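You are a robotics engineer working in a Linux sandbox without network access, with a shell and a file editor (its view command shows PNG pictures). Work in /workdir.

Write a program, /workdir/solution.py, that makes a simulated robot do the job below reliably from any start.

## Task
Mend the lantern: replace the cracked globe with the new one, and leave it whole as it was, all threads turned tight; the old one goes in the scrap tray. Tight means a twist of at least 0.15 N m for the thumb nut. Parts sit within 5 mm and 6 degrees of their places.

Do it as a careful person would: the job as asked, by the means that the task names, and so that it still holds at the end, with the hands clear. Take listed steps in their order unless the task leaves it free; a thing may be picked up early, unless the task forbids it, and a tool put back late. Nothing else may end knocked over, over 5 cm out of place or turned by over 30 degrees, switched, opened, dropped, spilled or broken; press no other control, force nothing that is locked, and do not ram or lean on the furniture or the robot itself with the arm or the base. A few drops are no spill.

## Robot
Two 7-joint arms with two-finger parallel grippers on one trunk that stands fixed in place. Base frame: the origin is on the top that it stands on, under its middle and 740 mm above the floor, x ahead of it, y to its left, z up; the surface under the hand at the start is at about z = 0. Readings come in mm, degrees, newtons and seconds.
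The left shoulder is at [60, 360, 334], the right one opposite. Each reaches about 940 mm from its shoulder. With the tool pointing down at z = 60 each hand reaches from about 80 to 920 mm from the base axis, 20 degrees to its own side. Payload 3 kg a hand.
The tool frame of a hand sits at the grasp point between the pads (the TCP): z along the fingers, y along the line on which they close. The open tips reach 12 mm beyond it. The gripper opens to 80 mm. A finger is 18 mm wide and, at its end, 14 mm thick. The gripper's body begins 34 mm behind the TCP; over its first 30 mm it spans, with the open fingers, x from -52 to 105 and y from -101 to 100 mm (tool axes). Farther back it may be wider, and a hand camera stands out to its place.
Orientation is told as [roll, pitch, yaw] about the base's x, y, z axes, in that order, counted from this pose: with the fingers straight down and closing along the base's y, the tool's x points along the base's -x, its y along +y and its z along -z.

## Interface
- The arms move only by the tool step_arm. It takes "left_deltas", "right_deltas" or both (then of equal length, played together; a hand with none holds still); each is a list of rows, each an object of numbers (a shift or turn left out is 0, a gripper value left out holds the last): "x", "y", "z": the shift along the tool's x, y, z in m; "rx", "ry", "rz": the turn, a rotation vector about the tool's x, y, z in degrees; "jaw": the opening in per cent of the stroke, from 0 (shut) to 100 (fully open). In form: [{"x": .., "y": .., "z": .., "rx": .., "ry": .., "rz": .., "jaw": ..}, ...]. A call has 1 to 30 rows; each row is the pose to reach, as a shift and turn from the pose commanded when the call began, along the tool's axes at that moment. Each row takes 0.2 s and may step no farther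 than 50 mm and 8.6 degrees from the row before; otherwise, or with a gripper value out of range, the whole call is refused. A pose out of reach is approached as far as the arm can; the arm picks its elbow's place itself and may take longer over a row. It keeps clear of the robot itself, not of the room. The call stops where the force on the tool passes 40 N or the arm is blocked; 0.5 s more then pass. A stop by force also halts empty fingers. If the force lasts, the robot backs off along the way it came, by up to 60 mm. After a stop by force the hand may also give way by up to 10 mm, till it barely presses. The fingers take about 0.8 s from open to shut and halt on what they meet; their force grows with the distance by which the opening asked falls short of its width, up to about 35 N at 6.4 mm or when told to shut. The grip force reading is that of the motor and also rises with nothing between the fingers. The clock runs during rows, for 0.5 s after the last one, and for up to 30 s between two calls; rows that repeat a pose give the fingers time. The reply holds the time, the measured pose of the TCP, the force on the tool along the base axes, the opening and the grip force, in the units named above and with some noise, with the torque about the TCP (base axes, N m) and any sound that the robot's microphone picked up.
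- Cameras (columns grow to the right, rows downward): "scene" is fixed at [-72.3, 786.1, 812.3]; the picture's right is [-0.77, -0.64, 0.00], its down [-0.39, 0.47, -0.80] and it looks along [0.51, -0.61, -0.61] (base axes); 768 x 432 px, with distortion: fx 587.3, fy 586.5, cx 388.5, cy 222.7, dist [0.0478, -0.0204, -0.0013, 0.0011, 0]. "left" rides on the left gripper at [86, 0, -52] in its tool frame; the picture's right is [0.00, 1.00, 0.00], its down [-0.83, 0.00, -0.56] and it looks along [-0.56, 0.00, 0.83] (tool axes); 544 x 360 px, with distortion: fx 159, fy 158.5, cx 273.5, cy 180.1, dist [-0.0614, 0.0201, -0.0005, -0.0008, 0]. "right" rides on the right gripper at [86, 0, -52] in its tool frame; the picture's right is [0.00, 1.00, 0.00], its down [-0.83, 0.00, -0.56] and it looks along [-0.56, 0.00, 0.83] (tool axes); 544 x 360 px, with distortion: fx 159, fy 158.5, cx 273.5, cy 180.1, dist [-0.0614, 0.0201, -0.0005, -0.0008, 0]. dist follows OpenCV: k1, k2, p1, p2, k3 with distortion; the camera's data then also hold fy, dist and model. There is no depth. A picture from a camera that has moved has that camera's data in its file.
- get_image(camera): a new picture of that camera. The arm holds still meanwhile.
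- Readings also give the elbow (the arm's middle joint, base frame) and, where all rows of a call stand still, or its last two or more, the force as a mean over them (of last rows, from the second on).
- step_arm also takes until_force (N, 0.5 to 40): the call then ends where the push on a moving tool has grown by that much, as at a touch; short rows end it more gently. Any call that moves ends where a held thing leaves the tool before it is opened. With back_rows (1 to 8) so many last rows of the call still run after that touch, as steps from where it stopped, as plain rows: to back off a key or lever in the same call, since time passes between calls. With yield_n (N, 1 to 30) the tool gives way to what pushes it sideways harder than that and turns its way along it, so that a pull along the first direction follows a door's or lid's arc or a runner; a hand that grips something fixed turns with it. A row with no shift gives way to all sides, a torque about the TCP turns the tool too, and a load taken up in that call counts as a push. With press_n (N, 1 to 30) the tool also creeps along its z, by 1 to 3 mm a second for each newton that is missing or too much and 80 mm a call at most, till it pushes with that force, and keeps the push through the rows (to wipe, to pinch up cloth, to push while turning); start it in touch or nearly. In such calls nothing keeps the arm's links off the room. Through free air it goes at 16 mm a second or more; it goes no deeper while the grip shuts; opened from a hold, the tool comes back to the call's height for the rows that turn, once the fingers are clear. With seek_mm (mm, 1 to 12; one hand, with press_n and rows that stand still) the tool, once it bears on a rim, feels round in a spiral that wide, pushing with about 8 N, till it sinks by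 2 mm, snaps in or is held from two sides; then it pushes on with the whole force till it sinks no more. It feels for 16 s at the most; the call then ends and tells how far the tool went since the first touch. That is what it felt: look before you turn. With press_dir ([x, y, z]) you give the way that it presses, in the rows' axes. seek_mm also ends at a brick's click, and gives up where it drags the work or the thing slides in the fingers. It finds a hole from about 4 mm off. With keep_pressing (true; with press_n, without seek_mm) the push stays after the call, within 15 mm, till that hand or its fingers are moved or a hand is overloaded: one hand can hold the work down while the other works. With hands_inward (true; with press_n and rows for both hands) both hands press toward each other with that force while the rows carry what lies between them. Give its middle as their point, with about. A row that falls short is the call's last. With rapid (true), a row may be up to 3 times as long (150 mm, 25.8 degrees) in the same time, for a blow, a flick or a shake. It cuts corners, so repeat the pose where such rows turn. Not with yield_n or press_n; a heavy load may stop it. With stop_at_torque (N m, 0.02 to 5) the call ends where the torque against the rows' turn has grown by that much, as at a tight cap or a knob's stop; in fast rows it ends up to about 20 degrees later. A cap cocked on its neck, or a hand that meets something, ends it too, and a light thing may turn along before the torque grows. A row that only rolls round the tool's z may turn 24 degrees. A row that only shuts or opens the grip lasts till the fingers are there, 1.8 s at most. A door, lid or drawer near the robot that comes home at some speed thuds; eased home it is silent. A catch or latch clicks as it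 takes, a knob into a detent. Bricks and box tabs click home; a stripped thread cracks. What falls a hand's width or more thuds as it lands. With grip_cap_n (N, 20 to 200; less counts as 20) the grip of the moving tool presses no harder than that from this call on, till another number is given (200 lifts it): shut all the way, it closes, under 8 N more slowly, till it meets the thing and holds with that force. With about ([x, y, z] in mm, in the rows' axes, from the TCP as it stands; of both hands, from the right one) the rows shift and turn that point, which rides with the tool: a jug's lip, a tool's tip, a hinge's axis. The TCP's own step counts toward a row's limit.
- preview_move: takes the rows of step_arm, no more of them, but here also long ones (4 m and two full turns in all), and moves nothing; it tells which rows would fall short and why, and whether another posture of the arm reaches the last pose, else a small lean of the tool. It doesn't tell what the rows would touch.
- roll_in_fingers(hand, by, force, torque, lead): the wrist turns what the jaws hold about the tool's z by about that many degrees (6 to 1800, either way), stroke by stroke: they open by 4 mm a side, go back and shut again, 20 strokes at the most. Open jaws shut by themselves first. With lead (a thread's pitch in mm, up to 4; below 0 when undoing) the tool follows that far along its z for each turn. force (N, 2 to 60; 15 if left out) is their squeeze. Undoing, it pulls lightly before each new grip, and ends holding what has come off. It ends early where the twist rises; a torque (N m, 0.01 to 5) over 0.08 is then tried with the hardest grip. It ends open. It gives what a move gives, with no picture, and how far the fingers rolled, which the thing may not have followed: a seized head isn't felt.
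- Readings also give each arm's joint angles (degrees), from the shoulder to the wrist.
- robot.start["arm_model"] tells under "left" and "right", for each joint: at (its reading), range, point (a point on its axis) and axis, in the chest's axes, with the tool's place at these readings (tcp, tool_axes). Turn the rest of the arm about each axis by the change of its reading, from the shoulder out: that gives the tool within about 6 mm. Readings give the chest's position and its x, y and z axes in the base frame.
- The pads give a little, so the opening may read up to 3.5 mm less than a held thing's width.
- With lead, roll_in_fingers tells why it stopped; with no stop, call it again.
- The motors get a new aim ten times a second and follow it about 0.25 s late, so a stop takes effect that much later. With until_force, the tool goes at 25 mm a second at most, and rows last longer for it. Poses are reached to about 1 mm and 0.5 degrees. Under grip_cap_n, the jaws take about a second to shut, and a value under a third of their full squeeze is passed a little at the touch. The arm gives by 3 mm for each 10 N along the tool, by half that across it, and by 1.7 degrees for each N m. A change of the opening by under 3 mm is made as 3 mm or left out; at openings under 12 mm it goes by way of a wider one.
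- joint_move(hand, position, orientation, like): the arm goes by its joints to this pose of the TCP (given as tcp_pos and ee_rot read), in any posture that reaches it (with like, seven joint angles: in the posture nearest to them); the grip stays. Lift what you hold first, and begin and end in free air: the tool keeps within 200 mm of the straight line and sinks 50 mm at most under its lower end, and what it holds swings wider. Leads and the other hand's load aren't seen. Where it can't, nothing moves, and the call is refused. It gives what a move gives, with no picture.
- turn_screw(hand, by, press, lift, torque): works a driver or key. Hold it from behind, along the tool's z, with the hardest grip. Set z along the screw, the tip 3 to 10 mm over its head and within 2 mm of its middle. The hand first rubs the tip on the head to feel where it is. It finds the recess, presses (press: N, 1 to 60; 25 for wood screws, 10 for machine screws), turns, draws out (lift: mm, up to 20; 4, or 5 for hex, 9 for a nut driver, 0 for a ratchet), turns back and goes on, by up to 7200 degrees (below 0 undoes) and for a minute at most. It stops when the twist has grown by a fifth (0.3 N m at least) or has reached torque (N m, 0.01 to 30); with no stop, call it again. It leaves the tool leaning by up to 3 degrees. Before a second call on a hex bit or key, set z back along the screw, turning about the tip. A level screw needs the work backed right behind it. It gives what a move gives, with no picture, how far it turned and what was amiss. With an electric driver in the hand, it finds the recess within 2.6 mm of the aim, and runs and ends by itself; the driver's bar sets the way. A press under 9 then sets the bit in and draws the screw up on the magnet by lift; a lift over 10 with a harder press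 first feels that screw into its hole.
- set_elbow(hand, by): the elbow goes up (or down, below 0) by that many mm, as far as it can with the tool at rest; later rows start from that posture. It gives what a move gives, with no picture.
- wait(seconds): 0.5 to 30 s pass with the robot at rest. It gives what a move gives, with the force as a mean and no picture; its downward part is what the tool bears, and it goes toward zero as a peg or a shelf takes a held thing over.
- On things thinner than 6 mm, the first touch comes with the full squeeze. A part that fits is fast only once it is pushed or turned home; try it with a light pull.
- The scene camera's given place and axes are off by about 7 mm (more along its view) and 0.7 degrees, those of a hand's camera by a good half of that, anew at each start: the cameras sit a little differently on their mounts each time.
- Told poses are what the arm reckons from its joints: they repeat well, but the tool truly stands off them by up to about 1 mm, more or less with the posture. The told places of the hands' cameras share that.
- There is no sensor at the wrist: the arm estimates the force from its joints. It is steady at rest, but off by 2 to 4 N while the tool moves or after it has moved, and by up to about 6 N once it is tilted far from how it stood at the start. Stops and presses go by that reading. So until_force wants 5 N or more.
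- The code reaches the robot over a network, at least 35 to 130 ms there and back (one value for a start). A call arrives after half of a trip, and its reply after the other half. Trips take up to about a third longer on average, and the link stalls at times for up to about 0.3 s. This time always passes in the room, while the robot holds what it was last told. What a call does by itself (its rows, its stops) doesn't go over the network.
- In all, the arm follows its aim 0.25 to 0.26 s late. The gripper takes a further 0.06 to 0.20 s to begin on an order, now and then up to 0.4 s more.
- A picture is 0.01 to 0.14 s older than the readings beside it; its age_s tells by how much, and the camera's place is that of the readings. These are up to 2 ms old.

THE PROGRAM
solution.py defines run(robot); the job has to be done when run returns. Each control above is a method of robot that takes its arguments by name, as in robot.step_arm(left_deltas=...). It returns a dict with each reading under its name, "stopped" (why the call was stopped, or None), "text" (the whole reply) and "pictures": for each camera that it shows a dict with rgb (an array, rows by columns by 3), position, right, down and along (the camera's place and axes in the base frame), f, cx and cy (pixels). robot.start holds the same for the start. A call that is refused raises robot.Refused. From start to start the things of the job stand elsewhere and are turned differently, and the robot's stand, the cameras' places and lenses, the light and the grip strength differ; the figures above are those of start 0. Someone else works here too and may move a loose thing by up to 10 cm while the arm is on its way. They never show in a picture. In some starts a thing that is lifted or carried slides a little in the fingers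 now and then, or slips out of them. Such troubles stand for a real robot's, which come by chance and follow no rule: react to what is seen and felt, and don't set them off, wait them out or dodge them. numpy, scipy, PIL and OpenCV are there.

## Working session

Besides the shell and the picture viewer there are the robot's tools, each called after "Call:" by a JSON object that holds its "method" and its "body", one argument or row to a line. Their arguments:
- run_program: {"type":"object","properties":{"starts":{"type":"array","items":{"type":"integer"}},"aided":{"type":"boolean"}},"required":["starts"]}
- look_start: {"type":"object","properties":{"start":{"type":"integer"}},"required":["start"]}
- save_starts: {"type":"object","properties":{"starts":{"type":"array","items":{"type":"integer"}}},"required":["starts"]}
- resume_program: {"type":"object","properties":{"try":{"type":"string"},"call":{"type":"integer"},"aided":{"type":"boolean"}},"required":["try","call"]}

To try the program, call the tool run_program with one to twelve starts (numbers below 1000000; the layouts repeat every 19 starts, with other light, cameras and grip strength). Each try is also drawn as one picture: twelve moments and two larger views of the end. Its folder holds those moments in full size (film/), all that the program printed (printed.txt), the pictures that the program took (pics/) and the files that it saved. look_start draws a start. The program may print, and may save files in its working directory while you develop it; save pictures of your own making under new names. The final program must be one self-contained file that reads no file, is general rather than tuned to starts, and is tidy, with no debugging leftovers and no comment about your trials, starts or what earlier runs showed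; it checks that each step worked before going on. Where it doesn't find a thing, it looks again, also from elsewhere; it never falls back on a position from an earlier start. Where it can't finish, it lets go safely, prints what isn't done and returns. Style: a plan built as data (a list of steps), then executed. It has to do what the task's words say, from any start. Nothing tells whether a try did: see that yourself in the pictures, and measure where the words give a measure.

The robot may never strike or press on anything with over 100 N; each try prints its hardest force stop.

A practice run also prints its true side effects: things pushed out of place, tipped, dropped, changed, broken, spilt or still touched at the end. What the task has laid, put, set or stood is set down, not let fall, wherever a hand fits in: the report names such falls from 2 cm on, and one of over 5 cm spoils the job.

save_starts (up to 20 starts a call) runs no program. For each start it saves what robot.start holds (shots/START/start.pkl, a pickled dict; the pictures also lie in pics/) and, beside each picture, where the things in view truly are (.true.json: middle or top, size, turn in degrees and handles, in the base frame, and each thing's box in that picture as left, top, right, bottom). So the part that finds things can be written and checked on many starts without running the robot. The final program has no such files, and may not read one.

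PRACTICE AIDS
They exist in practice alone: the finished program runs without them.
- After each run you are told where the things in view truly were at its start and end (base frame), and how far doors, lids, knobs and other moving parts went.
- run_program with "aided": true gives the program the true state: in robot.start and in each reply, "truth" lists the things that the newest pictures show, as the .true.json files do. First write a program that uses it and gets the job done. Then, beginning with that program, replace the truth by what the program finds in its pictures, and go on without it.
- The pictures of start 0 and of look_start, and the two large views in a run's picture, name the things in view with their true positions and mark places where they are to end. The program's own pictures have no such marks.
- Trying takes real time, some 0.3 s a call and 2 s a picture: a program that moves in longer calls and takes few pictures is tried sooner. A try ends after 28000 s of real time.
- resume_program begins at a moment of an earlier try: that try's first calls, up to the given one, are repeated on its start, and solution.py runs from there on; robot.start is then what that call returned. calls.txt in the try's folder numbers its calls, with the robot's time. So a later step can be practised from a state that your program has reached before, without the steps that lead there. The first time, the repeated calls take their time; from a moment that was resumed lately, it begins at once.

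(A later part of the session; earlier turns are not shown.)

View /workdir/tmp/leaf.png

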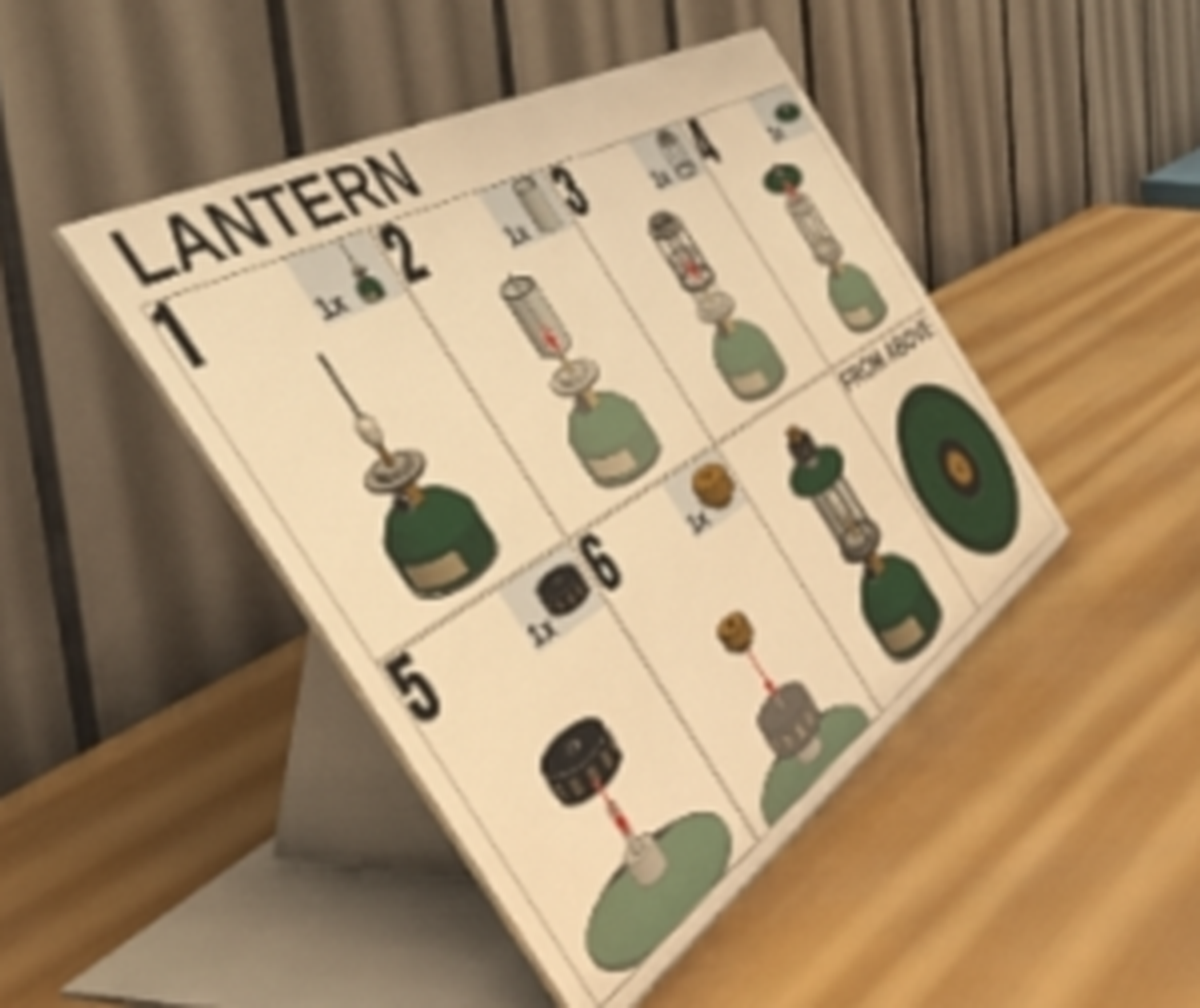

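View /workdir/tmp/lant.png

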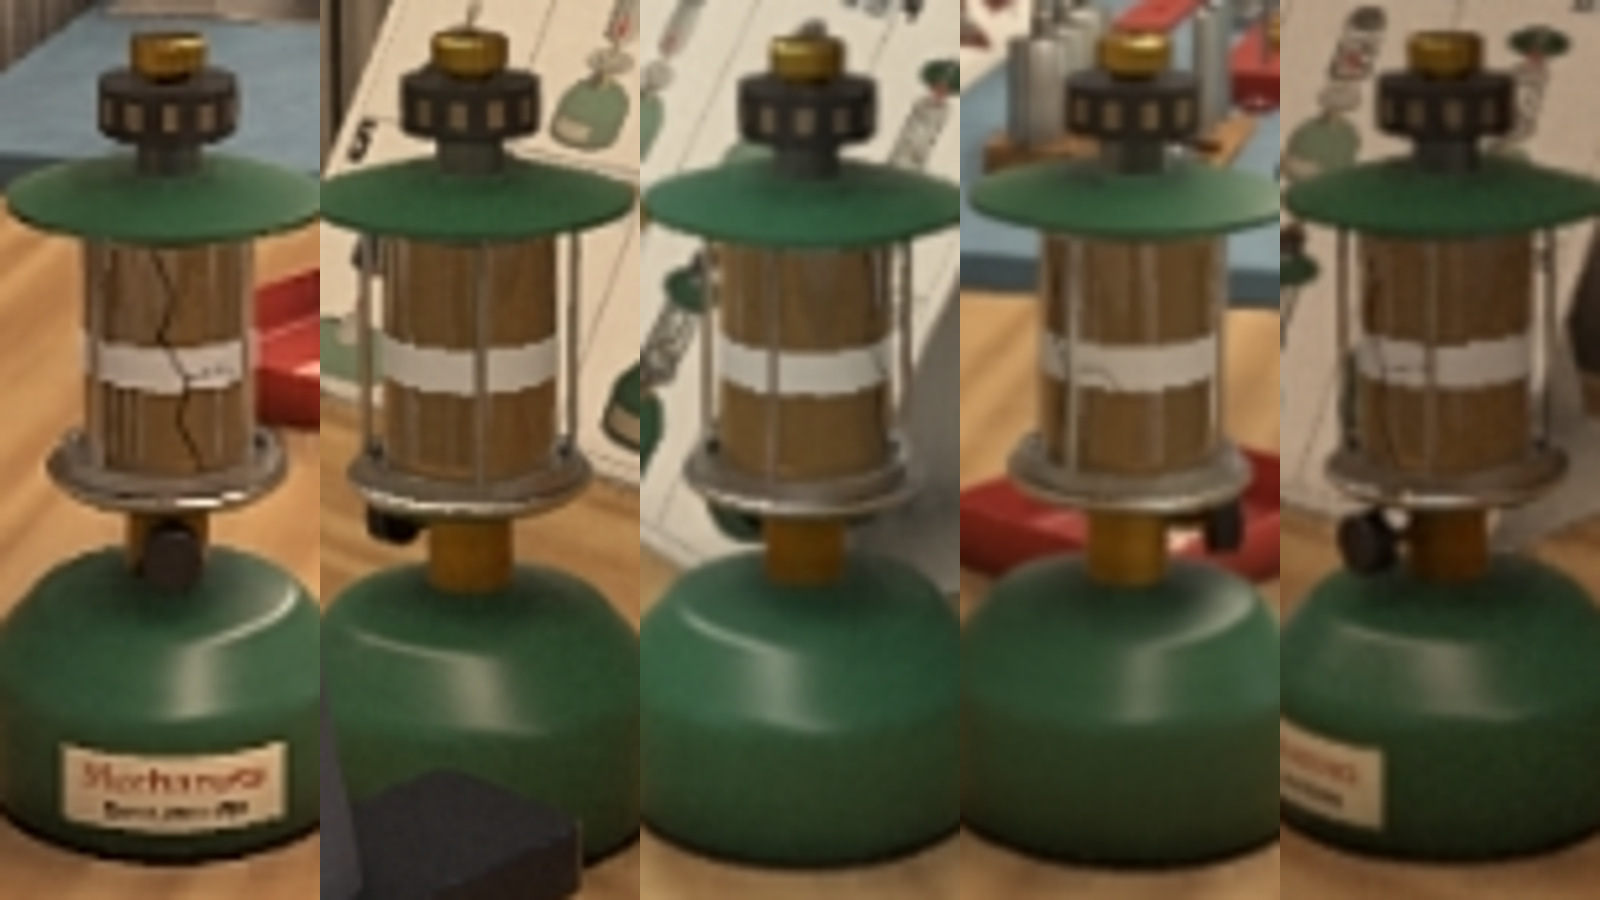

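```bash
cd /workdir; cat > lib0.py <<'EOF'
import numpy as np, pickle, json, os
from scipy.spatial.transform import Rotation as Rot
R0=np.diag([-1.,1.,-1.])
def rot_of(rpy): return Rot.from_euler('xyz',rpy,degrees=True).as_matrix()@R0
def rpy_of(R): return Rot.from_matrix(R@R0).as_euler('xyz',degrees=True)
class Bot:
    def __init__(s,robot):
        s.r=robot; s.last=robot.start; s.truth={}; s.n=0; s.note(robot.start)
    def note(s,rep):
        s.last=rep
        for t in rep.get('truth',[]) or []: s.truth[t['name']]=t
        return rep
    def pose(s,h): return np.array(s.last[h+'_tcp_pos'],float), rot_of(s.last[h+'_ee_rot'])
    def show(s,h,tag=''):
        l=s.last
        print(tag,'t',l['clock'],'p',l[h+'_tcp_pos'],'r',l[h+'_ee_rot'],'F',l[h+'_ft_force'],'M',l[h+'_moment'],'w',l[h+'_gripper_width'],'g',l[h+'_grip_force'],'j',l[h+'_joint angles'],'stop',l['stopped'])
    def move(s,h,p=None,R=None,jaw=None,step=40,astep=8,hold=0,**kw):
        p0,Rc=s.pose(h)
        p=p0 if p is None else np.array(p,float)
        R=Rc if R is None else (rot_of(R) if np.ndim(R)==1 else R)
        for _ in range(10):
            p0,Rc=s.pose(h)
            d=Rc.T@(p-p0); rv=Rot.from_matrix(Rc.T@R).as_rotvec(degrees=True)
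            n=max(1,int(np.ceil(max(np.linalg.norm(d)/step,np.linalg.norm(rv)/astep))))
            rows=[]
            for k in range(1,min(n,30-hold)+1):
                f=k/n
                row=dict(x=d[0]*f/1e3,y=d[1]*f/1e3,z=d[2]*f/1e3,rx=rv[0]*f,ry=rv[1]*f,rz=rv[2]*f)
                if jaw is not None: row['jaw']=jaw/0.8
                rows.append({a:float(b) for a,b in row.items()})
            rows+= [rows[-1]]*hold
            rep=s.note(s.r.step_arm(**{h+'_deltas':rows},**kw))
            if rep['stopped'] or n<=30-hold: break
        return rep
    def jaw(s,h,mm,n=1,**kw):
        return s.note(s.r.step_arm(**{h+'_deltas':[dict(jaw=mm/0.8)]*n},**kw))
    def snap(s,cam,tag):
        rep=s.note(s.r.get_image(camera=cam))
        d={k:v for k,v in rep.items()}
        pickle.dump(d,open(f'snap_{s.n:03d}_{cam}_{tag}.pkl','wb')); s.n+=1
        return rep['pictures'][cam]
EOF
cat > e1.py <<'EOF'
def run(robot):
    print(os.getcwd(), os.listdir('.'))
    b=Bot(robot)
    print([m for m in dir(robot) if not m.startswith('_')])
    L=np.array(b.truth['thumb nut']['centre'])
    x,y=L[:2]
    h='left'
    rep=b.move(h,[x,y,400],[0,0,0]); print(rep['text']); print(rep.keys(), rep['pictures'].keys())
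    b.snap(h,'a')
    b.move(h,[x,y,330],[0,0,0]); b.show(h); b.snap(h,'b')
    b.move(h,[x,y,285],[0,0,0]); b.show(h); b.snap(h,'c')
    b.move(h,[x,y,285],[0,0,-60]); b.show(h); b.snap(h,'d')
    b.move(h,[x,y,285],[0,0,-120]); b.show(h); b.snap(h,'e')
    b.move(h,[x,y,255],[0,0,-60]); b.show(h); b.snap(h,'f')
    b.move(h,[x,y,255],[0,0,0]); b.show(h); b.snap(h,'g')
    b.jaw(h,0); b.show(h); b.snap(h,'h')
    b.snap('scene','h')
    rep=b.note(robot.roll_in_fingers(hand=h,by=-1800,force=30,lead=-1.0)); print(rep['text'])
    b.snap(h,'i'); b.snap('scene','i')
    print(b.truth)
EOF
cat lib0.py e1.py > solution.py
```

```text
(no output)
```

Call:
{"method": "run_program", "body": {
  "starts": [0],
  "aided": true
}}

```text
start 0: the program crashed; ended at 2 s after 2 calls; force stops 0; side effects: none; picture: runs/002_start0/film.png
truly, at the start (base frame, mm): gas lantern base middle [409.0, 201.0, 129.0], turned -41.0 degrees; new globe middle [306.0, 54.0, 41.0], turned 50.0 degrees; globe guard middle [409.0, 201.0, 167.0], turned -41.0 degrees; lantern shade middle [409.0, 201.0, 220.0], turned -41.0 degrees; vent cap middle [409.0, 201.0, 240.0], turned -41.0 degrees; thumb nut middle [409.0, 201.0, 255.0], turned -41.0 degrees; cracked globe middle [409.0, 201.0, 159.0], turned -41.0 degrees; scrap top [384.0, -145.0, 4.0], turned -70.0 degrees; leaflet middle [638.0, 404.0, 133.0], turned -96.0 degrees
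truly, at the end (base frame, mm): gas lantern base middle [409.0, 201.0, 129.0], turned -41.0 degrees; new globe middle [306.0, 54.0, 41.0], turned 50.0 degrees; globe guard middle [409.0, 201.0, 167.0], turned -41.0 degrees; lantern shade middle [409.0, 201.0, 220.0], turned -41.0 degrees; vent cap middle [409.0, 201.0, 240.0], turned -41.0 degrees; thumb nut middle [409.0, 201.0, 255.0], turned -41.0 degrees; cracked globe middle [409.0, 201.0, 159.0], turned -41.0 degrees; scrap top [384.0, -145.0, 4.0], turned -70.0 degrees; leaflet middle [638.0, 404.0, 133.0], turned -96.0 degrees
/workdir/runs/002_start0 ['.link', 'solution.py', 'printed.txt', 'pics']
['Refused', 'start']
clock: 2.1
left_tcp_pos: [408.5, 200.5, 400.3]
left_ee_rot: [0.1, 0.0, 0.0]
left_ft_force: [-0.6, 0.5, 0.1]
left_moment: [-0.14, -0.02, 0.05]
left_gripper_width: 80.1
left_grip_force: 0.0
left_joint angles: [-5.9, -35.4, 25.2, 139.0, 14.8, 74.2, 11.0]
left_elbow: [-58.0, 312.0, 635.0]
right_tcp_pos: [584.9, -19.4, 437.5]
right_ee_rot: [0.0, 0.0, 0.0]
right_ft_force: [0.1, -0.1, -0.2]
right_moment: [-0.01, 0.01, 0.01]
right_gripper_width: 80.1
right_grip_force: 0.2
right_joint angles: [29.1, 11.8, 4.4, 87.7, -0.9, 80.5, 33.6]
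right_elbow: [184.0, -283.9, 626.0]
left joints allow a turn about the tool's z of: [290.0, -130.0]
chest position: [0.0, -0.2, 334.0]
chest axes: [[1.0, -0.0001, 0.0], [0.0001, 1.0, 0.0], [0.0, 0.0, 1.0]]
dict_keys(['stopped', 'text', 'clock', 'left_tcp_pos', 'left_ee_rot', 'left_ft_force', 'left_moment', 'left_gripper_width', 'left_grip_force', 'left_joint angles', 'left_elbow', 'right_tcp_pos', 'right_ee_rot', 'right_ft_force', 'right_moment', 'right_gripper_width', 'right_grip_force', 'right_joint angles', 'right_elbow', "left joints allow a turn about the tool's z of", 'chest position', 'chest axes', 'truth', 'pictures']) dict_keys([])
Traceback (most recent call last):
  File "solution.py", line 51, in run
    b.move(h,[x,y,330],[0,0,0]); b.show(h); b.snap(h,'b')
    ~~~~~~^^^^^^^^^^^^^^^^^^^^^
  File "solution.py", line 18, in move
    p0,Rc=s.pose(h)
          ~~~~~~^^^
  File "solution.py", line 13, in pose
    def pose(s,h): return np.array(s.last[h+'_tcp_pos'],float), rot_of(s.last[h+'_ee_rot'])
                                   ~~~~~~^^^^^^^^^^^^^^
KeyError: 'left_tcp_pos'
```

```bash
cd /workdir; python3 - <<'EOF'
s=open('lib0.py').read()
s=s.replace("        s.last=rep\n","        if 'left_tcp_pos' in rep: s.last=rep\n")
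s=s.replace("        d={k:v for k,v in rep.items()}\n","        d={k:v for k,v in s.last.items() if k!='pictures'}; d.update(rep)\n")
open('lib0.py','w').write(s)
EOF
cat lib0.py e1.py > solution.py; python3 -c "
import pickle,glob
d=pickle.load(open(glob.glob('runs/002_start0/*.pkl')[0],'rb')); print(d.keys(), d['text'])"; ls runs/002_start0 runs/002_start0/*/
```

```text
dict_keys(['stopped', 'text', 'taken', 'truth', 'pictures']) taken
runs/002_start0:
calls.txt
film
film.png
pics
printed.txt
snap_000_left_a.pkl
solution.py

runs/002_start0/film/:
00_0s.png
01_0s.png
02_0s.png
03_0s.png
04_0s.png
05_0s.png
06_2s.png
07_2s.png
08_2s.png
09_2s.png
10_2s.png
11_2s.png

runs/002_start0/pics/:
000_left.json
000_left.png
000_right.json
000_right.png
000_scene.json
000_scene.png
002_left.json
002_left.png
```

Call:
{"method": "run_program", "body": {
  "starts": [0],
  "aided": true
}}

```text
start 0: the program ran to its end; ended at 77 s after 20 calls; force stops 0; side effects: none; picture: runs/003_start0/film.png
truly, at the start (base frame, mm): gas lantern base middle [409.0, 201.0, 129.0], turned -41.0 degrees; new globe middle [306.0, 54.0, 41.0], turned 50.0 degrees; globe guard middle [409.0, 201.0, 167.0], turned -41.0 degrees; lantern shade middle [409.0, 201.0, 220.0], turned -41.0 degrees; vent cap middle [409.0, 201.0, 240.0], turned -41.0 degrees; thumb nut middle [409.0, 201.0, 255.0], turned -41.0 degrees; cracked globe middle [409.0, 201.0, 159.0], turned -41.0 degrees; scrap top [384.0, -145.0, 4.0], turned -70.0 degrees; leaflet middle [638.0, 404.0, 133.0], turned -96.0 degrees
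truly, at the end (base frame, mm): gas lantern base middle [408.0, 202.0, 129.0], turned -33.0 degrees; new globe middle [306.0, 54.0, 41.0], turned 50.0 degrees; globe guard middle [408.0, 202.0, 167.0], turned -33.0 degrees; lantern shade middle [408.0, 202.0, 220.0], turned -33.0 degrees; vent cap middle [409.0, 201.0, 240.0], turned -107.0 degrees; thumb nut middle [408.0, 202.0, 256.0], turned -1.0 degrees; cracked globe middle [408.0, 202.0, 159.0], turned -33.0 degrees; scrap top [384.0, -145.0, 4.0], turned -70.0 degrees; leaflet middle [638.0, 404.0, 133.0], turned -96.0 degrees; scrap tray middle [384.0, -145.0, 15.0], turned -70.0 degrees
0.1 g 0.0 j [-4.2, -25.6, 29.6, 154.3, 16.1, 49.3, 12.5] stop None
 t 15.1 p [408.7, 201.1, 254.2] r [0.0, -0.1, 0.3] F [-1.6, 2.3, 1.0] M [0.02, 0.02, 0.13] w 43.9 g 35.0 j [-4.1, -25.7, 29.4, 154.3, 16.2, 49.4, 12.5] stop None
clock: 76.8
left_tcp_pos: [409.2, 201.8, 255.1]
left_ee_rot: [0.3, 0.0, 109.6]
left_ft_force: [-0.4, 0.2, -1.0]
left_mean force: [-0.43, 0.18, -1.02]
left_moment: [-0.09, -0.26, 0.11]
left_gripper_width: 67.1
left_grip_force: 0.2
left_joint angles: [-13.3, -28.0, 38.4, 153.6, 22.1, 51.6, 117.0]
left_elbow: [-17.0, 289.0, 643.1]
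right_tcp_pos: [584.9, -19.1, 437.4]
right_ee_rot: [0.0, 0.0, 0.0]
right_ft_force: [0.1, 0.1, 0.2]
right_mean force: [0.02, 0.09, 0.18]
right_moment: [-0.03, -0.01, 0.04]
right_gripper_width: 80.1
right_grip_force: 0.0
right_joint angles: [29.1, 11.9, 4.4, 87.7, -0.9, 80.5, 33.6]
right_elbow: [184.0, -283.9, 626.0]
chest position: [0.0, -0.2, 334.0]
chest axes: [[1.0, 0.0, 0.0], [0.0, 1.0, 0.0], [0.0, 0.0, 1.0]]
fingers rolled: -651.0
strokes: 6
{'gas lantern base': {'name': 'gas lantern base', 'centre': [408.0, 202.0, 129.0], 'size': [128.0, 128.0, 258.0], 'yaw': -33.0, 'tilt': 0, 'foot_top_z': [0.0, 259.0]}, 'new globe': {'name': 'new globe', 'centre': [306.0, 54.0, 41.0], 'size': [58.0, 58.0, 82.0], 'yaw': 50.0, 'tilt': 0, 'foot_top_z': [0.0, 82.0]}, 'globe guard': {'name': 'globe guard', 'centre': [408.0, 202.0, 167.0], 'size': [73.0, 73.0, 98.0], 'yaw': -33.0, 'tilt': 0, 'foot_top_z': [118.0, 216.0]}, 'lantern shade': {'name': 'lantern shade', 'centre': [408.0, 202.0, 220.0], 'size': [108.0, 105.0, 24.0], 'yaw': -33.0, 'tilt': 0, 'foot_top_z': [208.0, 232.0]}, 'vent cap': {'name': 'vent cap', 'centre': [409.0, 201.0, 240.0], 'size': [46.0, 44.0, 17.0], 'yaw': -107.0, 'tilt': 0, 'foot_top_z': [232.0, 249.0]}, 'thumb nut': {'name': 'thumb nut', 'centre': [408.0, 202.0, 256.0], 'size': [25.0, 25.0, 14.0], 'yaw': -1.0, 'tilt': 0, 'foot_top_z': [249.0, 263.0]}, 'cracked globe': {'name': 'cracked globe', 'centre': [408.0, 202.0, 159.0], 'size': [58.0, 58.0, 82.0], 'yaw': -33.0, 'tilt': 0, 'foot_top_z': [118.0, 200.0]}, 'scrap': {'name': 'scrap', 'top': [384.0, -145.0, 4.0], 'size': [144.0, 114.0], 'yaw': -70.0}, 'leaflet': {'name': 'leaflet', 'centre': [638.0, 404.0, 133.0], 'size': [420.0, 193.0, 265.0], 'yaw': -96.0, 'tilt': 0, 'foot_top_z': [0.0, 265.0]}, 'scrap tray':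 {'name': 'scrap tray', 'centre': [384.0, -145.0, 15.0], 'size': [150.0, 120.0, 30.0], 'yaw': -70.0, 'tilt': 0, 'foot_top_z': [0.0, 30.0]}}
```

```bash
cd /workdir; cat runs/003_start0/printed.txt | grep '^ t'; cat > mont.py <<'EOF'
import sys,pickle,glob
from PIL import Image, ImageDraw
import numpy as np
def load(f):
    if f.endswith('.pkl'):
        d=pickle.load(open(f,'rb')); return Image.fromarray(list(d['pictures'].values())[0]['rgb'])
    return Image.open(f).convert('RGB')
out=sys.argv[1]; cols=int(sys.argv[2]); sc=float(sys.argv[3]); fs=sys.argv[4:]
crop=None
if fs[0].startswith('c='): crop=tuple(int(v) for v in fs[0][2:].split(',')); fs=fs[1:]
ims=[load(f) for f in fs]
if crop: ims=[i.crop(crop) for i in ims]
w=int(max(i.width for i in ims)*sc); h=int(max(i.height for i in ims)*sc)
W=Image.new('RGB',(w*cols,h*((len(ims)+cols-1)//cols)))
for k,(i,f) in enumerate(zip(ims,fs)):
    i=i.resize((int(i.width*sc),int(i.height*sc)),Image.BICUBIC); ImageDraw.Draw(i).text((3,3),'/'.join(f.split('/')[1:]),fill=(255,0,255))
    W.paste(i,((k%cols)*w,(k//cols)*h))
W.save(out)
EOF
python3 mont.py tmp/a.png 3 1.2 runs/003_start0/snap*left*.pkl
```

```text
 t 3.0 p [409.6, 201.6, 330.2] r [0.0, 0.1, 0.0] F [-0.5, 1.0, -1.0] M [-0.05, -0.11, 0.16] w 80.1 g 0.0 j [-5.2, -32.5, 27.2, 147.3, 16.0, 63.2, 10.9] stop None
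 t 4.1 p [409.3, 200.6, 285.1] r [0.0, 0.0, 0.0] F [-0.4, 0.5, 1.7] M [-0.16, -0.29, 0.2] w 80.1 g 0.3 j [-5.0, -28.9, 29.1, 151.6, 16.6, 55.4, 11.4] stop None
 t 6.4 p [409.3, 200.9, 284.7] r [-0.1, -0.1, -60.2] F [-0.2, 0.6, 0.9] M [-0.2, -0.08, -0.01] w 80.1 g 0.0 j [5.5, -26.8, 18.7, 152.0, 10.4, 54.1, -44.0] stop None
 t 8.7 p [408.5, 200.9, 285.5] r [0.0, 0.0, -119.9] F [-0.9, 0.2, 0.3] M [0.01, -0.16, 0.11] w 80.1 g 0.1 j [16.9, -26.0, 7.7, 152.2, 4.1, 53.6, -98.6] stop None
 t 11.0 p [409.3, 201.7, 255.1] r [-0.1, -0.2, -60.1] F [-1.5, 0.5, 2.0] M [-0.11, -0.33, 0.36] w 80.1 g 0.1 j [5.4, -23.9, 19.4, 154.4, 10.6, 48.7, -43.8] stop None
 t 13.3 p [409.2, 200.6, 254.3] r [0.1, -0.3, 0.1] F [-0.4, -0.3, 0.4] M [0.04, -0.07, 0.11] w 80.1 g 0.0 j [-4.2, -25.6, 29.6, 154.3, 16.1, 49.3, 12.5] stop None
 t 15.1 p [408.7, 201.1, 254.2] r [0.0, -0.1, 0.3] F [-1.6, 2.3, 1.0] M [0.02, 0.02, 0.13] w 43.9 g 35.0 j [-4.1, -25.7, 29.4, 154.3, 16.2, 49.4, 12.5] stop None
```

View /workdir/tmp/a.png

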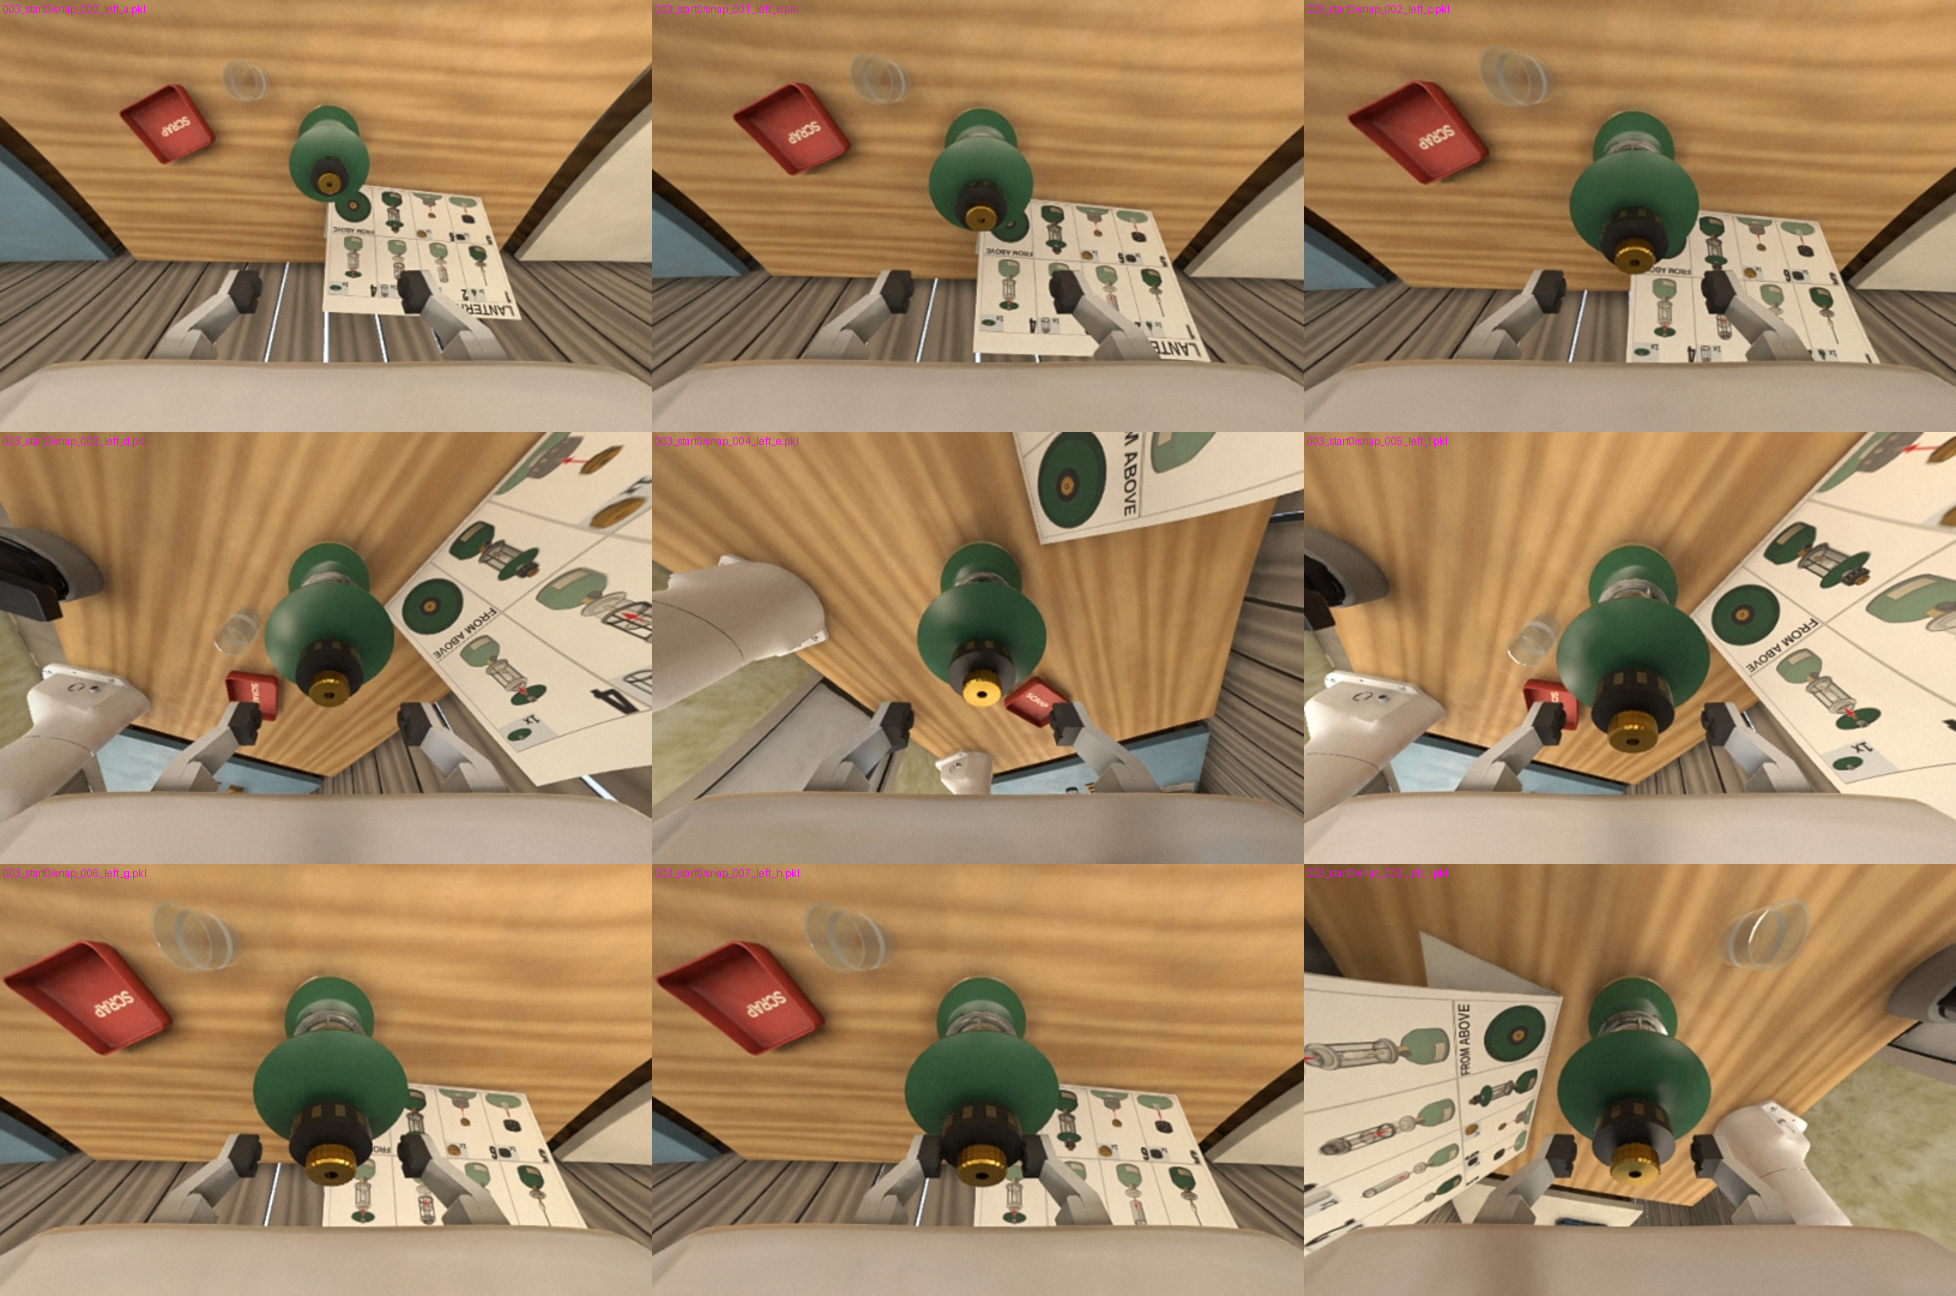

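View /workdir/runs/003_start0/film.png

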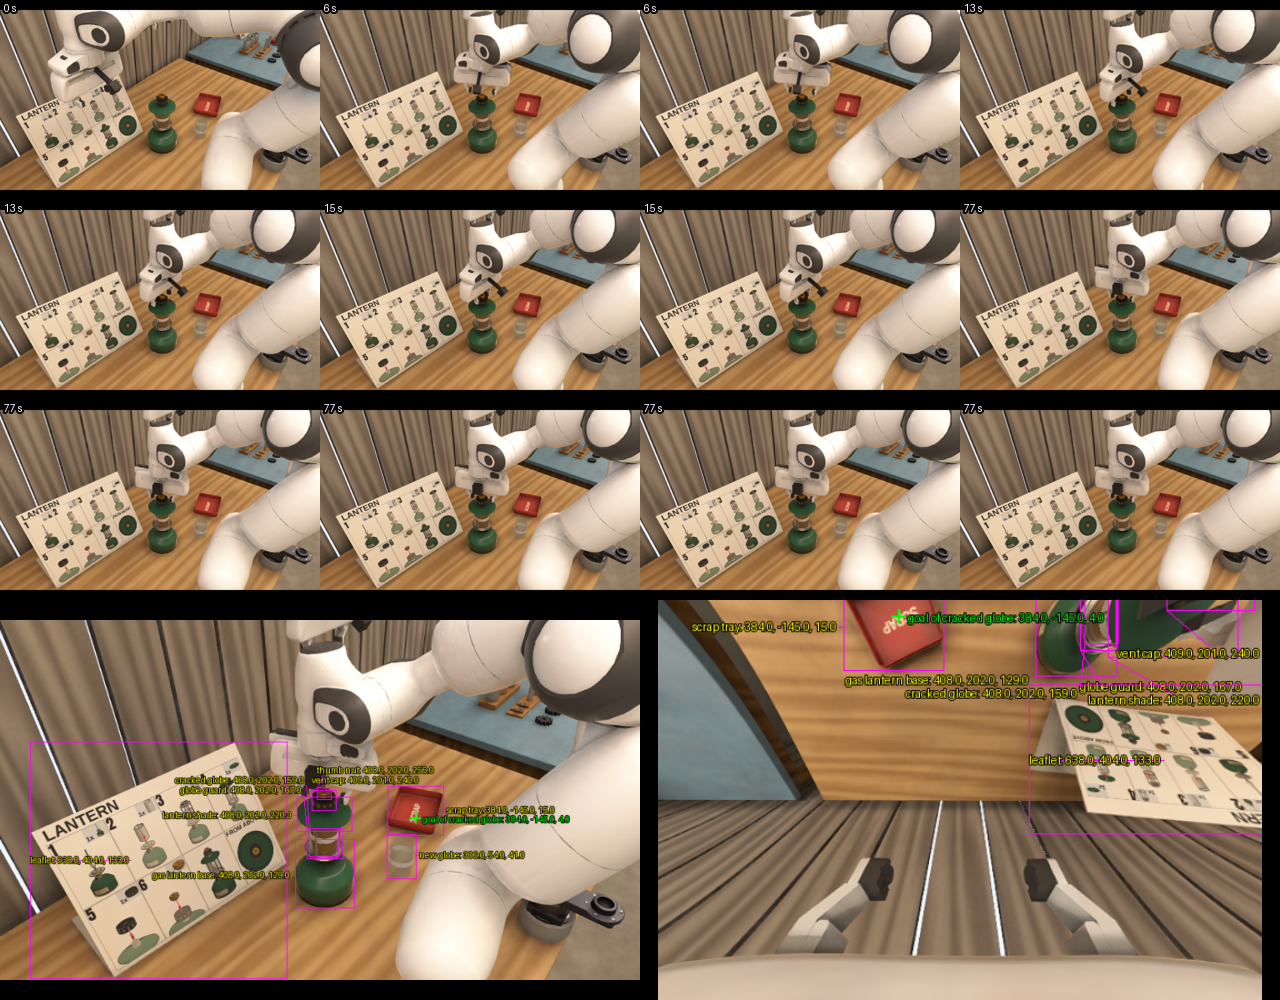

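```bash
cd /workdir; cat > e2.py <<'EOF'
def tr(b,*names):
    for n in names:
        t=b.truth[n]; print('   ',n,t['centre'],'yaw',t['yaw'],'tilt',t['tilt'],t['foot_top_z'])
def extra(rep): print('   >>',{k:v for k,v in rep.items() if not k.startswith(('left_','right_','chest')) and k not in('text','truth','pictures')}, rep['text'].split('chest axes')[1].split('\n')[1:])
def run(robot):
    b=Bot(robot)
    L=np.array(b.truth['thumb nut']['centre'])
    x,y=L[:2]
    h='left'
    b.move(h,[x,y,300],[0,0,0],jaw=40)
    b.move(h,[x,y,262.5],[0,0,0],step=10); b.show(h); b.snap(h,'nut0')
    b.jaw(h,0); b.show(h); b.snap(h,'nut1')
    for i in range(8):
        rep=b.note(robot.roll_in_fingers(hand=h,by=-1800,force=30,lead=-1.0)); extra(rep); b.show(h)
        b.snap(h,'roll'); tr(b,'thumb nut','gas lantern base','vent cap')
        if rep['left_gripper_width']<26: break
    p,R=b.pose(h)
    b.move(h,p+[0,0,15],step=5,until_force=8); b.show(h); b.snap(h,'up'); tr(b,'thumb nut','gas lantern base','vent cap')
    b.move(h,p+[0,0,40],step=10,until_force=8); b.show(h); b.snap(h,'up'); tr(b,'thumb nut','gas lantern base','vent cap')
EOF
cat lib0.py e2.py > solution.py
```

```text
(no output)
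```

Call:
{"method": "run_program", "body": {
  "starts": [0],
  "aided": true
}}

```text
start 0: the program ran to its end; ended at 191 s after 15 calls; force stops 0; side effects: gl nut is still touched; picture: runs/004_start0/film.png
truly, at the start (base frame, mm): gas lantern base middle [409.0, 201.0, 129.0], turned -41.0 degrees; new globe middle [306.0, 54.0, 41.0], turned 50.0 degrees; globe guard middle [409.0, 201.0, 167.0], turned -41.0 degrees; lantern shade middle [409.0, 201.0, 220.0], turned -41.0 degrees; vent cap middle [409.0, 201.0, 240.0], turned -41.0 degrees; thumb nut middle [409.0, 201.0, 255.0], turned -41.0 degrees; cracked globe middle [409.0, 201.0, 159.0], turned -41.0 degrees; scrap top [384.0, -145.0, 4.0], turned -70.0 degrees; leaflet middle [638.0, 404.0, 133.0], turned -96.0 degrees
truly, at the end (base frame, mm): gas lantern base middle [409.0, 201.0, 129.0], turned -41.0 degrees; new globe middle [306.0, 54.0, 41.0], turned 50.0 degrees; globe guard middle [409.0, 201.0, 167.0], turned -41.0 degrees; lantern shade middle [409.0, 202.0, 220.0], turned -41.0 degrees; vent cap middle [409.0, 202.0, 240.0], turned -41.0 degrees; thumb nut middle [409.0, 201.0, 307.0], turned 65.0 degrees; cracked globe middle [409.0, 201.0, 159.0], turned -41.0 degrees; scrap top [384.0, -145.0, 4.0], turned -70.0 degrees; leaflet middle [638.0, 404.0, 133.0], turned -96.0 degrees
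.0, 0.1] F [-0.2, 1.7, 0.1] M [-0.1, -0.12, 0.21] w 23.7 g 34.9 j [-4.3, -26.4, 29.2, 153.4, 16.2, 51.2, 12.0] stop None
   >> {'stopped': None, 'clock': 68.4, 'fingers rolled': -830.0, 'strokes': 6} ['fingers rolled: -830.0', 'strokes: 6']
 t 68.4 p [408.9, 200.9, 265.5] r [-0.2, 0.0, 110.1] F [-0.7, -0.3, 0.1] M [-0.01, -0.1, 0.06] w 37.7 g 0.1 j [-11.4, -29.1, 36.3, 153.1, 21.0, 52.8, 118.4] stop None
    thumb nut [409.0, 201.0, 258.0] yaw 66.0 tilt 0 [251.0, 265.0]
    gas lantern base [409.0, 201.0, 129.0] yaw -41.0 tilt 0 [0.0, 259.0]
    vent cap [409.0, 201.0, 240.0] yaw -41.0 tilt 0 [232.0, 249.0]
   >> {'stopped': None, 'clock': 142.9, 'fingers rolled': -900.0, 'strokes': 6} ['fingers rolled: -900.0', 'strokes: 6']
 t 142.9 p [408.7, 201.7, 268.1] r [0.5, -0.2, 110.7] F [-2.1, -0.2, 0.4] M [0.08, -0.32, 0.05] w 37.7 g 0.0 j [-11.1, -28.8, 35.6, 152.6, 20.6, 53.8, 119.1] stop None
    thumb nut [409.0, 201.0, 260.0] yaw -115.0 tilt 0 [253.0, 267.0]
    gas lantern base [409.0, 201.0, 129.0] yaw -41.0 tilt 0 [0.0, 259.0]
    vent cap [409.0, 202.0, 240.0] yaw -41.0 tilt 0 [232.0, 249.0]
   >> {'stopped': 'it has come off its thread and is still held', 'clock': 187.6, 'fingers rolled': -540.0, 'strokes': 4} ['fingers rolled: -540.0', 'strokes: 4', 'stopped: it has come off its thread and is still held']
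 t 187.6 p [408.8, 201.1, 274.4] r [0.5, 0.0, 110.7] F [-1.3, 0.4, -0.1] M [-0.23, -0.2, 0.11] w 23.7 g 27.1 j [-15.7, -31.3, 39.8, 151.9, 24.0, 56.0, 116.3] stop it has come off its thread and is still held
    thumb nut [409.0, 201.0, 266.0] yaw 65.0 tilt 1 [259.0, 274.0]
    gas lantern base [409.0, 201.0, 129.0] yaw -41.0 tilt 0 [0.0, 259.0]
    vent cap [409.0, 202.0, 240.0] yaw -41.0 tilt 0 [232.0, 249.0]
 t 188.9 p [408.5, 201.3, 289.6] r [0.5, 0.0, 110.7] F [-1.0, 0.3, -1.7] M [-0.24, -0.22, -0.07] w 23.7 g 34.5 j [-21.2, -35.4, 43.9, 150.2, 27.9, 60.5, 112.8] stop None
    thumb nut [408.0, 201.0, 282.0] yaw 65.0 tilt 1 [274.0, 289.0]
    gas lantern base [409.0, 201.0, 129.0] yaw -41.0 tilt 0 [0.0, 259.0]
    vent cap [409.0, 202.0, 240.0] yaw -41.0 tilt 0 [232.0, 249.0]
 t 190.5 p [409.2, 201.1, 314.5] r [0.5, 0.0, 110.7] F [-1.6, 0.4, -0.9] M [0.0, -0.27, -0.16] w 23.7 g 34.5 j [-20.9, -37.2, 41.9, 147.9, 26.9, 64.6, 113.0] stop None
    thumb nut [409.0, 201.0, 307.0] yaw 65.0 tilt 1 [299.0, 314.0]
    gas lantern base [409.0, 201.0, 129.0] yaw -41.0 tilt 0 [0.0, 259.0]
    vent cap [409.0, 202.0, 240.0] yaw -41.0 tilt 0 [232.0, 249.0]
```

```bash
cd /workdir; cat runs/004_start0/calls.txt; cat > e3.py <<'EOF'
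def tr(b,*names):
    for n in names:
        t=b.truth.get(n)
        if t: print('   ',n,t['centre'],'yaw',t['yaw'],'tilt',t['tilt'],t['foot_top_z'])
def look_pose(target,az,el,dist):
    a,e=np.radians(az),np.radians(el)
    along=np.array([np.cos(a)*np.cos(e),np.sin(a)*np.cos(e),-np.sin(e)])
    R=rot_of([0,-(55.7-el),az])
    cam=np.array(target)-along*dist
    return cam-R@np.array([86,0,-52.]),R
def run(robot):
    b=Bot(robot)
    x,y=409,201
    h='left'
    def put(name,px,py,z,jaw):
        p,R=b.pose(h)
        b.move(h,[px,py,p[2]],[0,0,0])
        b.move(h,[px,py,z+8],[0,0,0]); b.snap(h,'pre_'+name[-3:])
        b.move(h,[px,py,z-5],[0,0,0],step=2,until_force=6); b.show(h,'put')
        b.jaw(h,jaw); p,R=b.pose(h); b.move(h,p+[0,0,30]); b.snap(h,'put_'+name[-3:]); tr(b,name)
        b.move(h,[px,py,330])
    def take(name,z,jaw,lift):
        b.move(h,[x,y,330],[0,0,0],jaw=jaw); b.snap(h,'above')
        b.move(h,[x,y,290],[0,0,0]); b.snap(h,'above2')
        b.move(h,[x,y,z],[0,0,0],step=10,until_force=10); b.show(h,'at'); b.snap(h,'at')
        b.jaw(h,0); b.show(h,'grip'); b.snap(h,'grip'); b.snap('scene','grip')
        b.move(h,[x,y,z+lift],[0,0,0],step=10,until_force=12); b.show(h,'lift'); b.snap(h,'lift'); b.snap('scene','lift'); tr(b,name,'gas lantern base')
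    put('thumb nut',330,340,15,45)
    take('vent cap',245,70,60)
    put('vent cap',340,450,14,70)
    take('lantern shade',234,50,80)
    put('lantern shade',330,600,26,50)
    b.move(h,[x,y,330],[0,0,0],jaw=80); b.snap(h,'above')
    b.move(h,[x,y,280],[0,0,0]); b.snap(h,'above')
    b.move(h,[x,y,240],[0,0,0]); b.snap(h,'above'); b.snap('scene','guard')
    p,R=look_pose([x,y,190],-30,25,130)
    b.move(h,[x,y,330],[0,0,0]);b.move(h,[x,y,330],R); print(p)
    b.move(h,p+[0,0,0],R,until_force=8); b.show(h); b.snap(h,'side')
EOF
cat lib0.py e3.py > solution.py
```

```text
1 2.3 s step_arm
2 3.7 s step_arm
3 3.8 s get_image
4 5.0 s step_arm
5 5.0 s get_image
6 68.4 s roll_in_fingers
7 68.5 s get_image
8 142.9 s roll_in_fingers
9 142.9 s get_image
10 187.6 s roll_in_fingers
11 187.7 s get_image
12 188.9 s step_arm
13 188.9 s get_image
14 190.5 s step_arm
15 190.6 s get_image
```

Call:
{"method": "resume_program", "body": {
  "try": "004_start0",
  "call": 14,
  "aided": true
}}

```text
start 0: the program ran to its end; ended at 262 s after 59 calls; force stops 0; side effects: none; picture: runs/005_start0/film.png
truly, at the start (base frame, mm): gas lantern base middle [409.0, 201.0, 129.0], turned -41.0 degrees; new globe middle [306.0, 54.0, 41.0], turned 50.0 degrees; globe guard middle [409.0, 201.0, 167.0], turned -41.0 degrees; lantern shade middle [409.0, 201.0, 220.0], turned -41.0 degrees; vent cap middle [409.0, 201.0, 240.0], turned -41.0 degrees; thumb nut middle [409.0, 201.0, 255.0], turned -41.0 degrees; cracked globe middle [409.0, 201.0, 159.0], turned -41.0 degrees; scrap top [384.0, -145.0, 4.0], turned -70.0 degrees; leaflet middle [638.0, 404.0, 133.0], turned -96.0 degrees
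truly, at the end (base frame, mm): gas lantern base middle [409.0, 201.0, 129.0], turned -41.0 degrees; new globe middle [306.0, 54.0, 41.0], turned 50.0 degrees; globe guard middle [407.0, 202.0, 167.0], turned -37.0 degrees; lantern shade middle [330.0, 600.0, 12.0], turned 6.0 degrees; vent cap middle [340.0, 450.0, 9.0], turned 17.0 degrees; thumb nut middle [318.0, 343.0, 7.0], turned -45.0 degrees; cracked globe middle [408.0, 201.0, 159.0], turned -39.0 degrees; scrap top [384.0, -145.0, 4.0], turned -70.0 degrees; leaflet middle [638.0, 404.0, 133.0], turned -96.0 degrees; scrap tray middle [384.0, -145.0, 15.0], turned -70.0 degrees
9, -55.0] stop stopped in row 7 (left hand): the arm was blocked (forearm on something outside); the commanded pose is now the measured one
    thumb nut [318.0, 343.0, 7.0] yaw -45.0 tilt 0 [0.0, 14.0]
at t 209.2 p [409.0, 201.7, 244.5] r [-0.1, 0.1, -0.1] F [-0.8, 0.7, 0.0] M [-0.04, -0.2, 0.21] w 69.7 g 0.0 j [-48.7, -61.9, 69.6, 150.0, 58.8, 75.4, -19.8] stop None
grip t 210.8 p [409.0, 201.5, 244.6] r [-0.1, 0.1, -0.1] F [-0.5, 0.2, -0.1] M [0.02, -0.09, 0.18] w 45.2 g 34.2 j [-48.7, -61.9, 69.6, 150.0, 58.8, 75.4, -19.8] stop None
lift t 213.9 p [408.7, 200.9, 304.9] r [-0.1, 0.1, 0.0] F [-1.6, -1.4, 0.5] M [0.0, -0.13, -0.17] w 45.2 g 35.0 j [-47.7, -62.6, 61.1, 145.7, 51.8, 82.2, -17.9] stop None
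    vent cap [409.0, 201.0, 300.0] yaw 17.0 tilt 0 [292.0, 309.0]
    gas lantern base [409.0, 201.0, 129.0] yaw -41.0 tilt 0 [0.0, 259.0]
put t 221.3 p [339.9, 449.8, 12.7] r [0.2, 0.0, 0.0] F [-0.6, 1.0, 0.8] M [-0.09, -0.13, 0.04] w 45.2 g 34.1 j [-144.1, -24.2, 146.9, 159.4, 90.0, 12.8, -84.8] stop stopped in row 7 (left hand): the force on the tool changed by as much as was asked; the commanded pose now lies on the row's line, as far along as the tool got
    vent cap [340.0, 450.0, 9.0] yaw 17.0 tilt 0 [0.0, 17.0]
at t 232.2 p [409.2, 201.6, 234.8] r [-0.2, -0.1, -0.1] F [-1.6, -0.6, 1.0] M [-0.23, -0.34, 0.16] w 50.2 g 0.1 j [-49.0, -62.0, 71.2, 150.6, 60.5, 74.3, -20.4] stop None
grip t 233.5 p [409.2, 201.4, 234.6] r [-0.2, -0.1, -0.1] F [-1.4, -1.3, 1.0] M [-0.18, -0.34, 0.14] w 21.3 g 35.0 j [-49.0, -61.9, 71.3, 150.6, 60.5, 74.3, -20.4] stop None
lift t 237.4 p [408.5, 201.1, 314.2] r [-0.2, -0.1, -0.1] F [-1.8, 0.5, -0.4] M [-0.2, -0.15, -0.06] w 21.3 g 35.1 j [-48.3, -63.9, 60.1, 145.0, 51.8, 84.0, -18.4] stop None
    lantern shade [407.0, 201.0, 299.0] yaw 6.0 tilt 0 [287.0, 311.0]
    gas lantern base [409.0, 201.0, 129.0] yaw -41.0 tilt 0 [0.0, 259.0]
put t 244.6 p [330.8, 600.1, 26.7] r [0.0, -0.2, 0.1] F [-0.3, -0.2, 1.3] M [0.01, -0.02, 0.14] w 21.1 g 34.3 j [-77.1, 20.3, 23.1, 155.6, -54.7, 9.4, -0.9] stop stopped in row 6 (left hand): the force on the tool changed by as much as was asked; the commanded pose now lies on the row's line, as far along as the tool got
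    lantern shade [330.0, 600.0, 12.0] yaw 6.0 tilt 0 [0.0, 24.0]
[393.99655569 209.66224261 244.13474684]
 t 261.4 p [394.0, 210.1, 244.2] r [0.3, -30.8, -30.2] F [-1.0, 0.4, 1.1] M [0.09, -0.18, -0.1] w 80.1 g 0.0 j [-26.4, -62.0, 64.2, 169.7, 89.4, 48.2, -62.8] stop None
```

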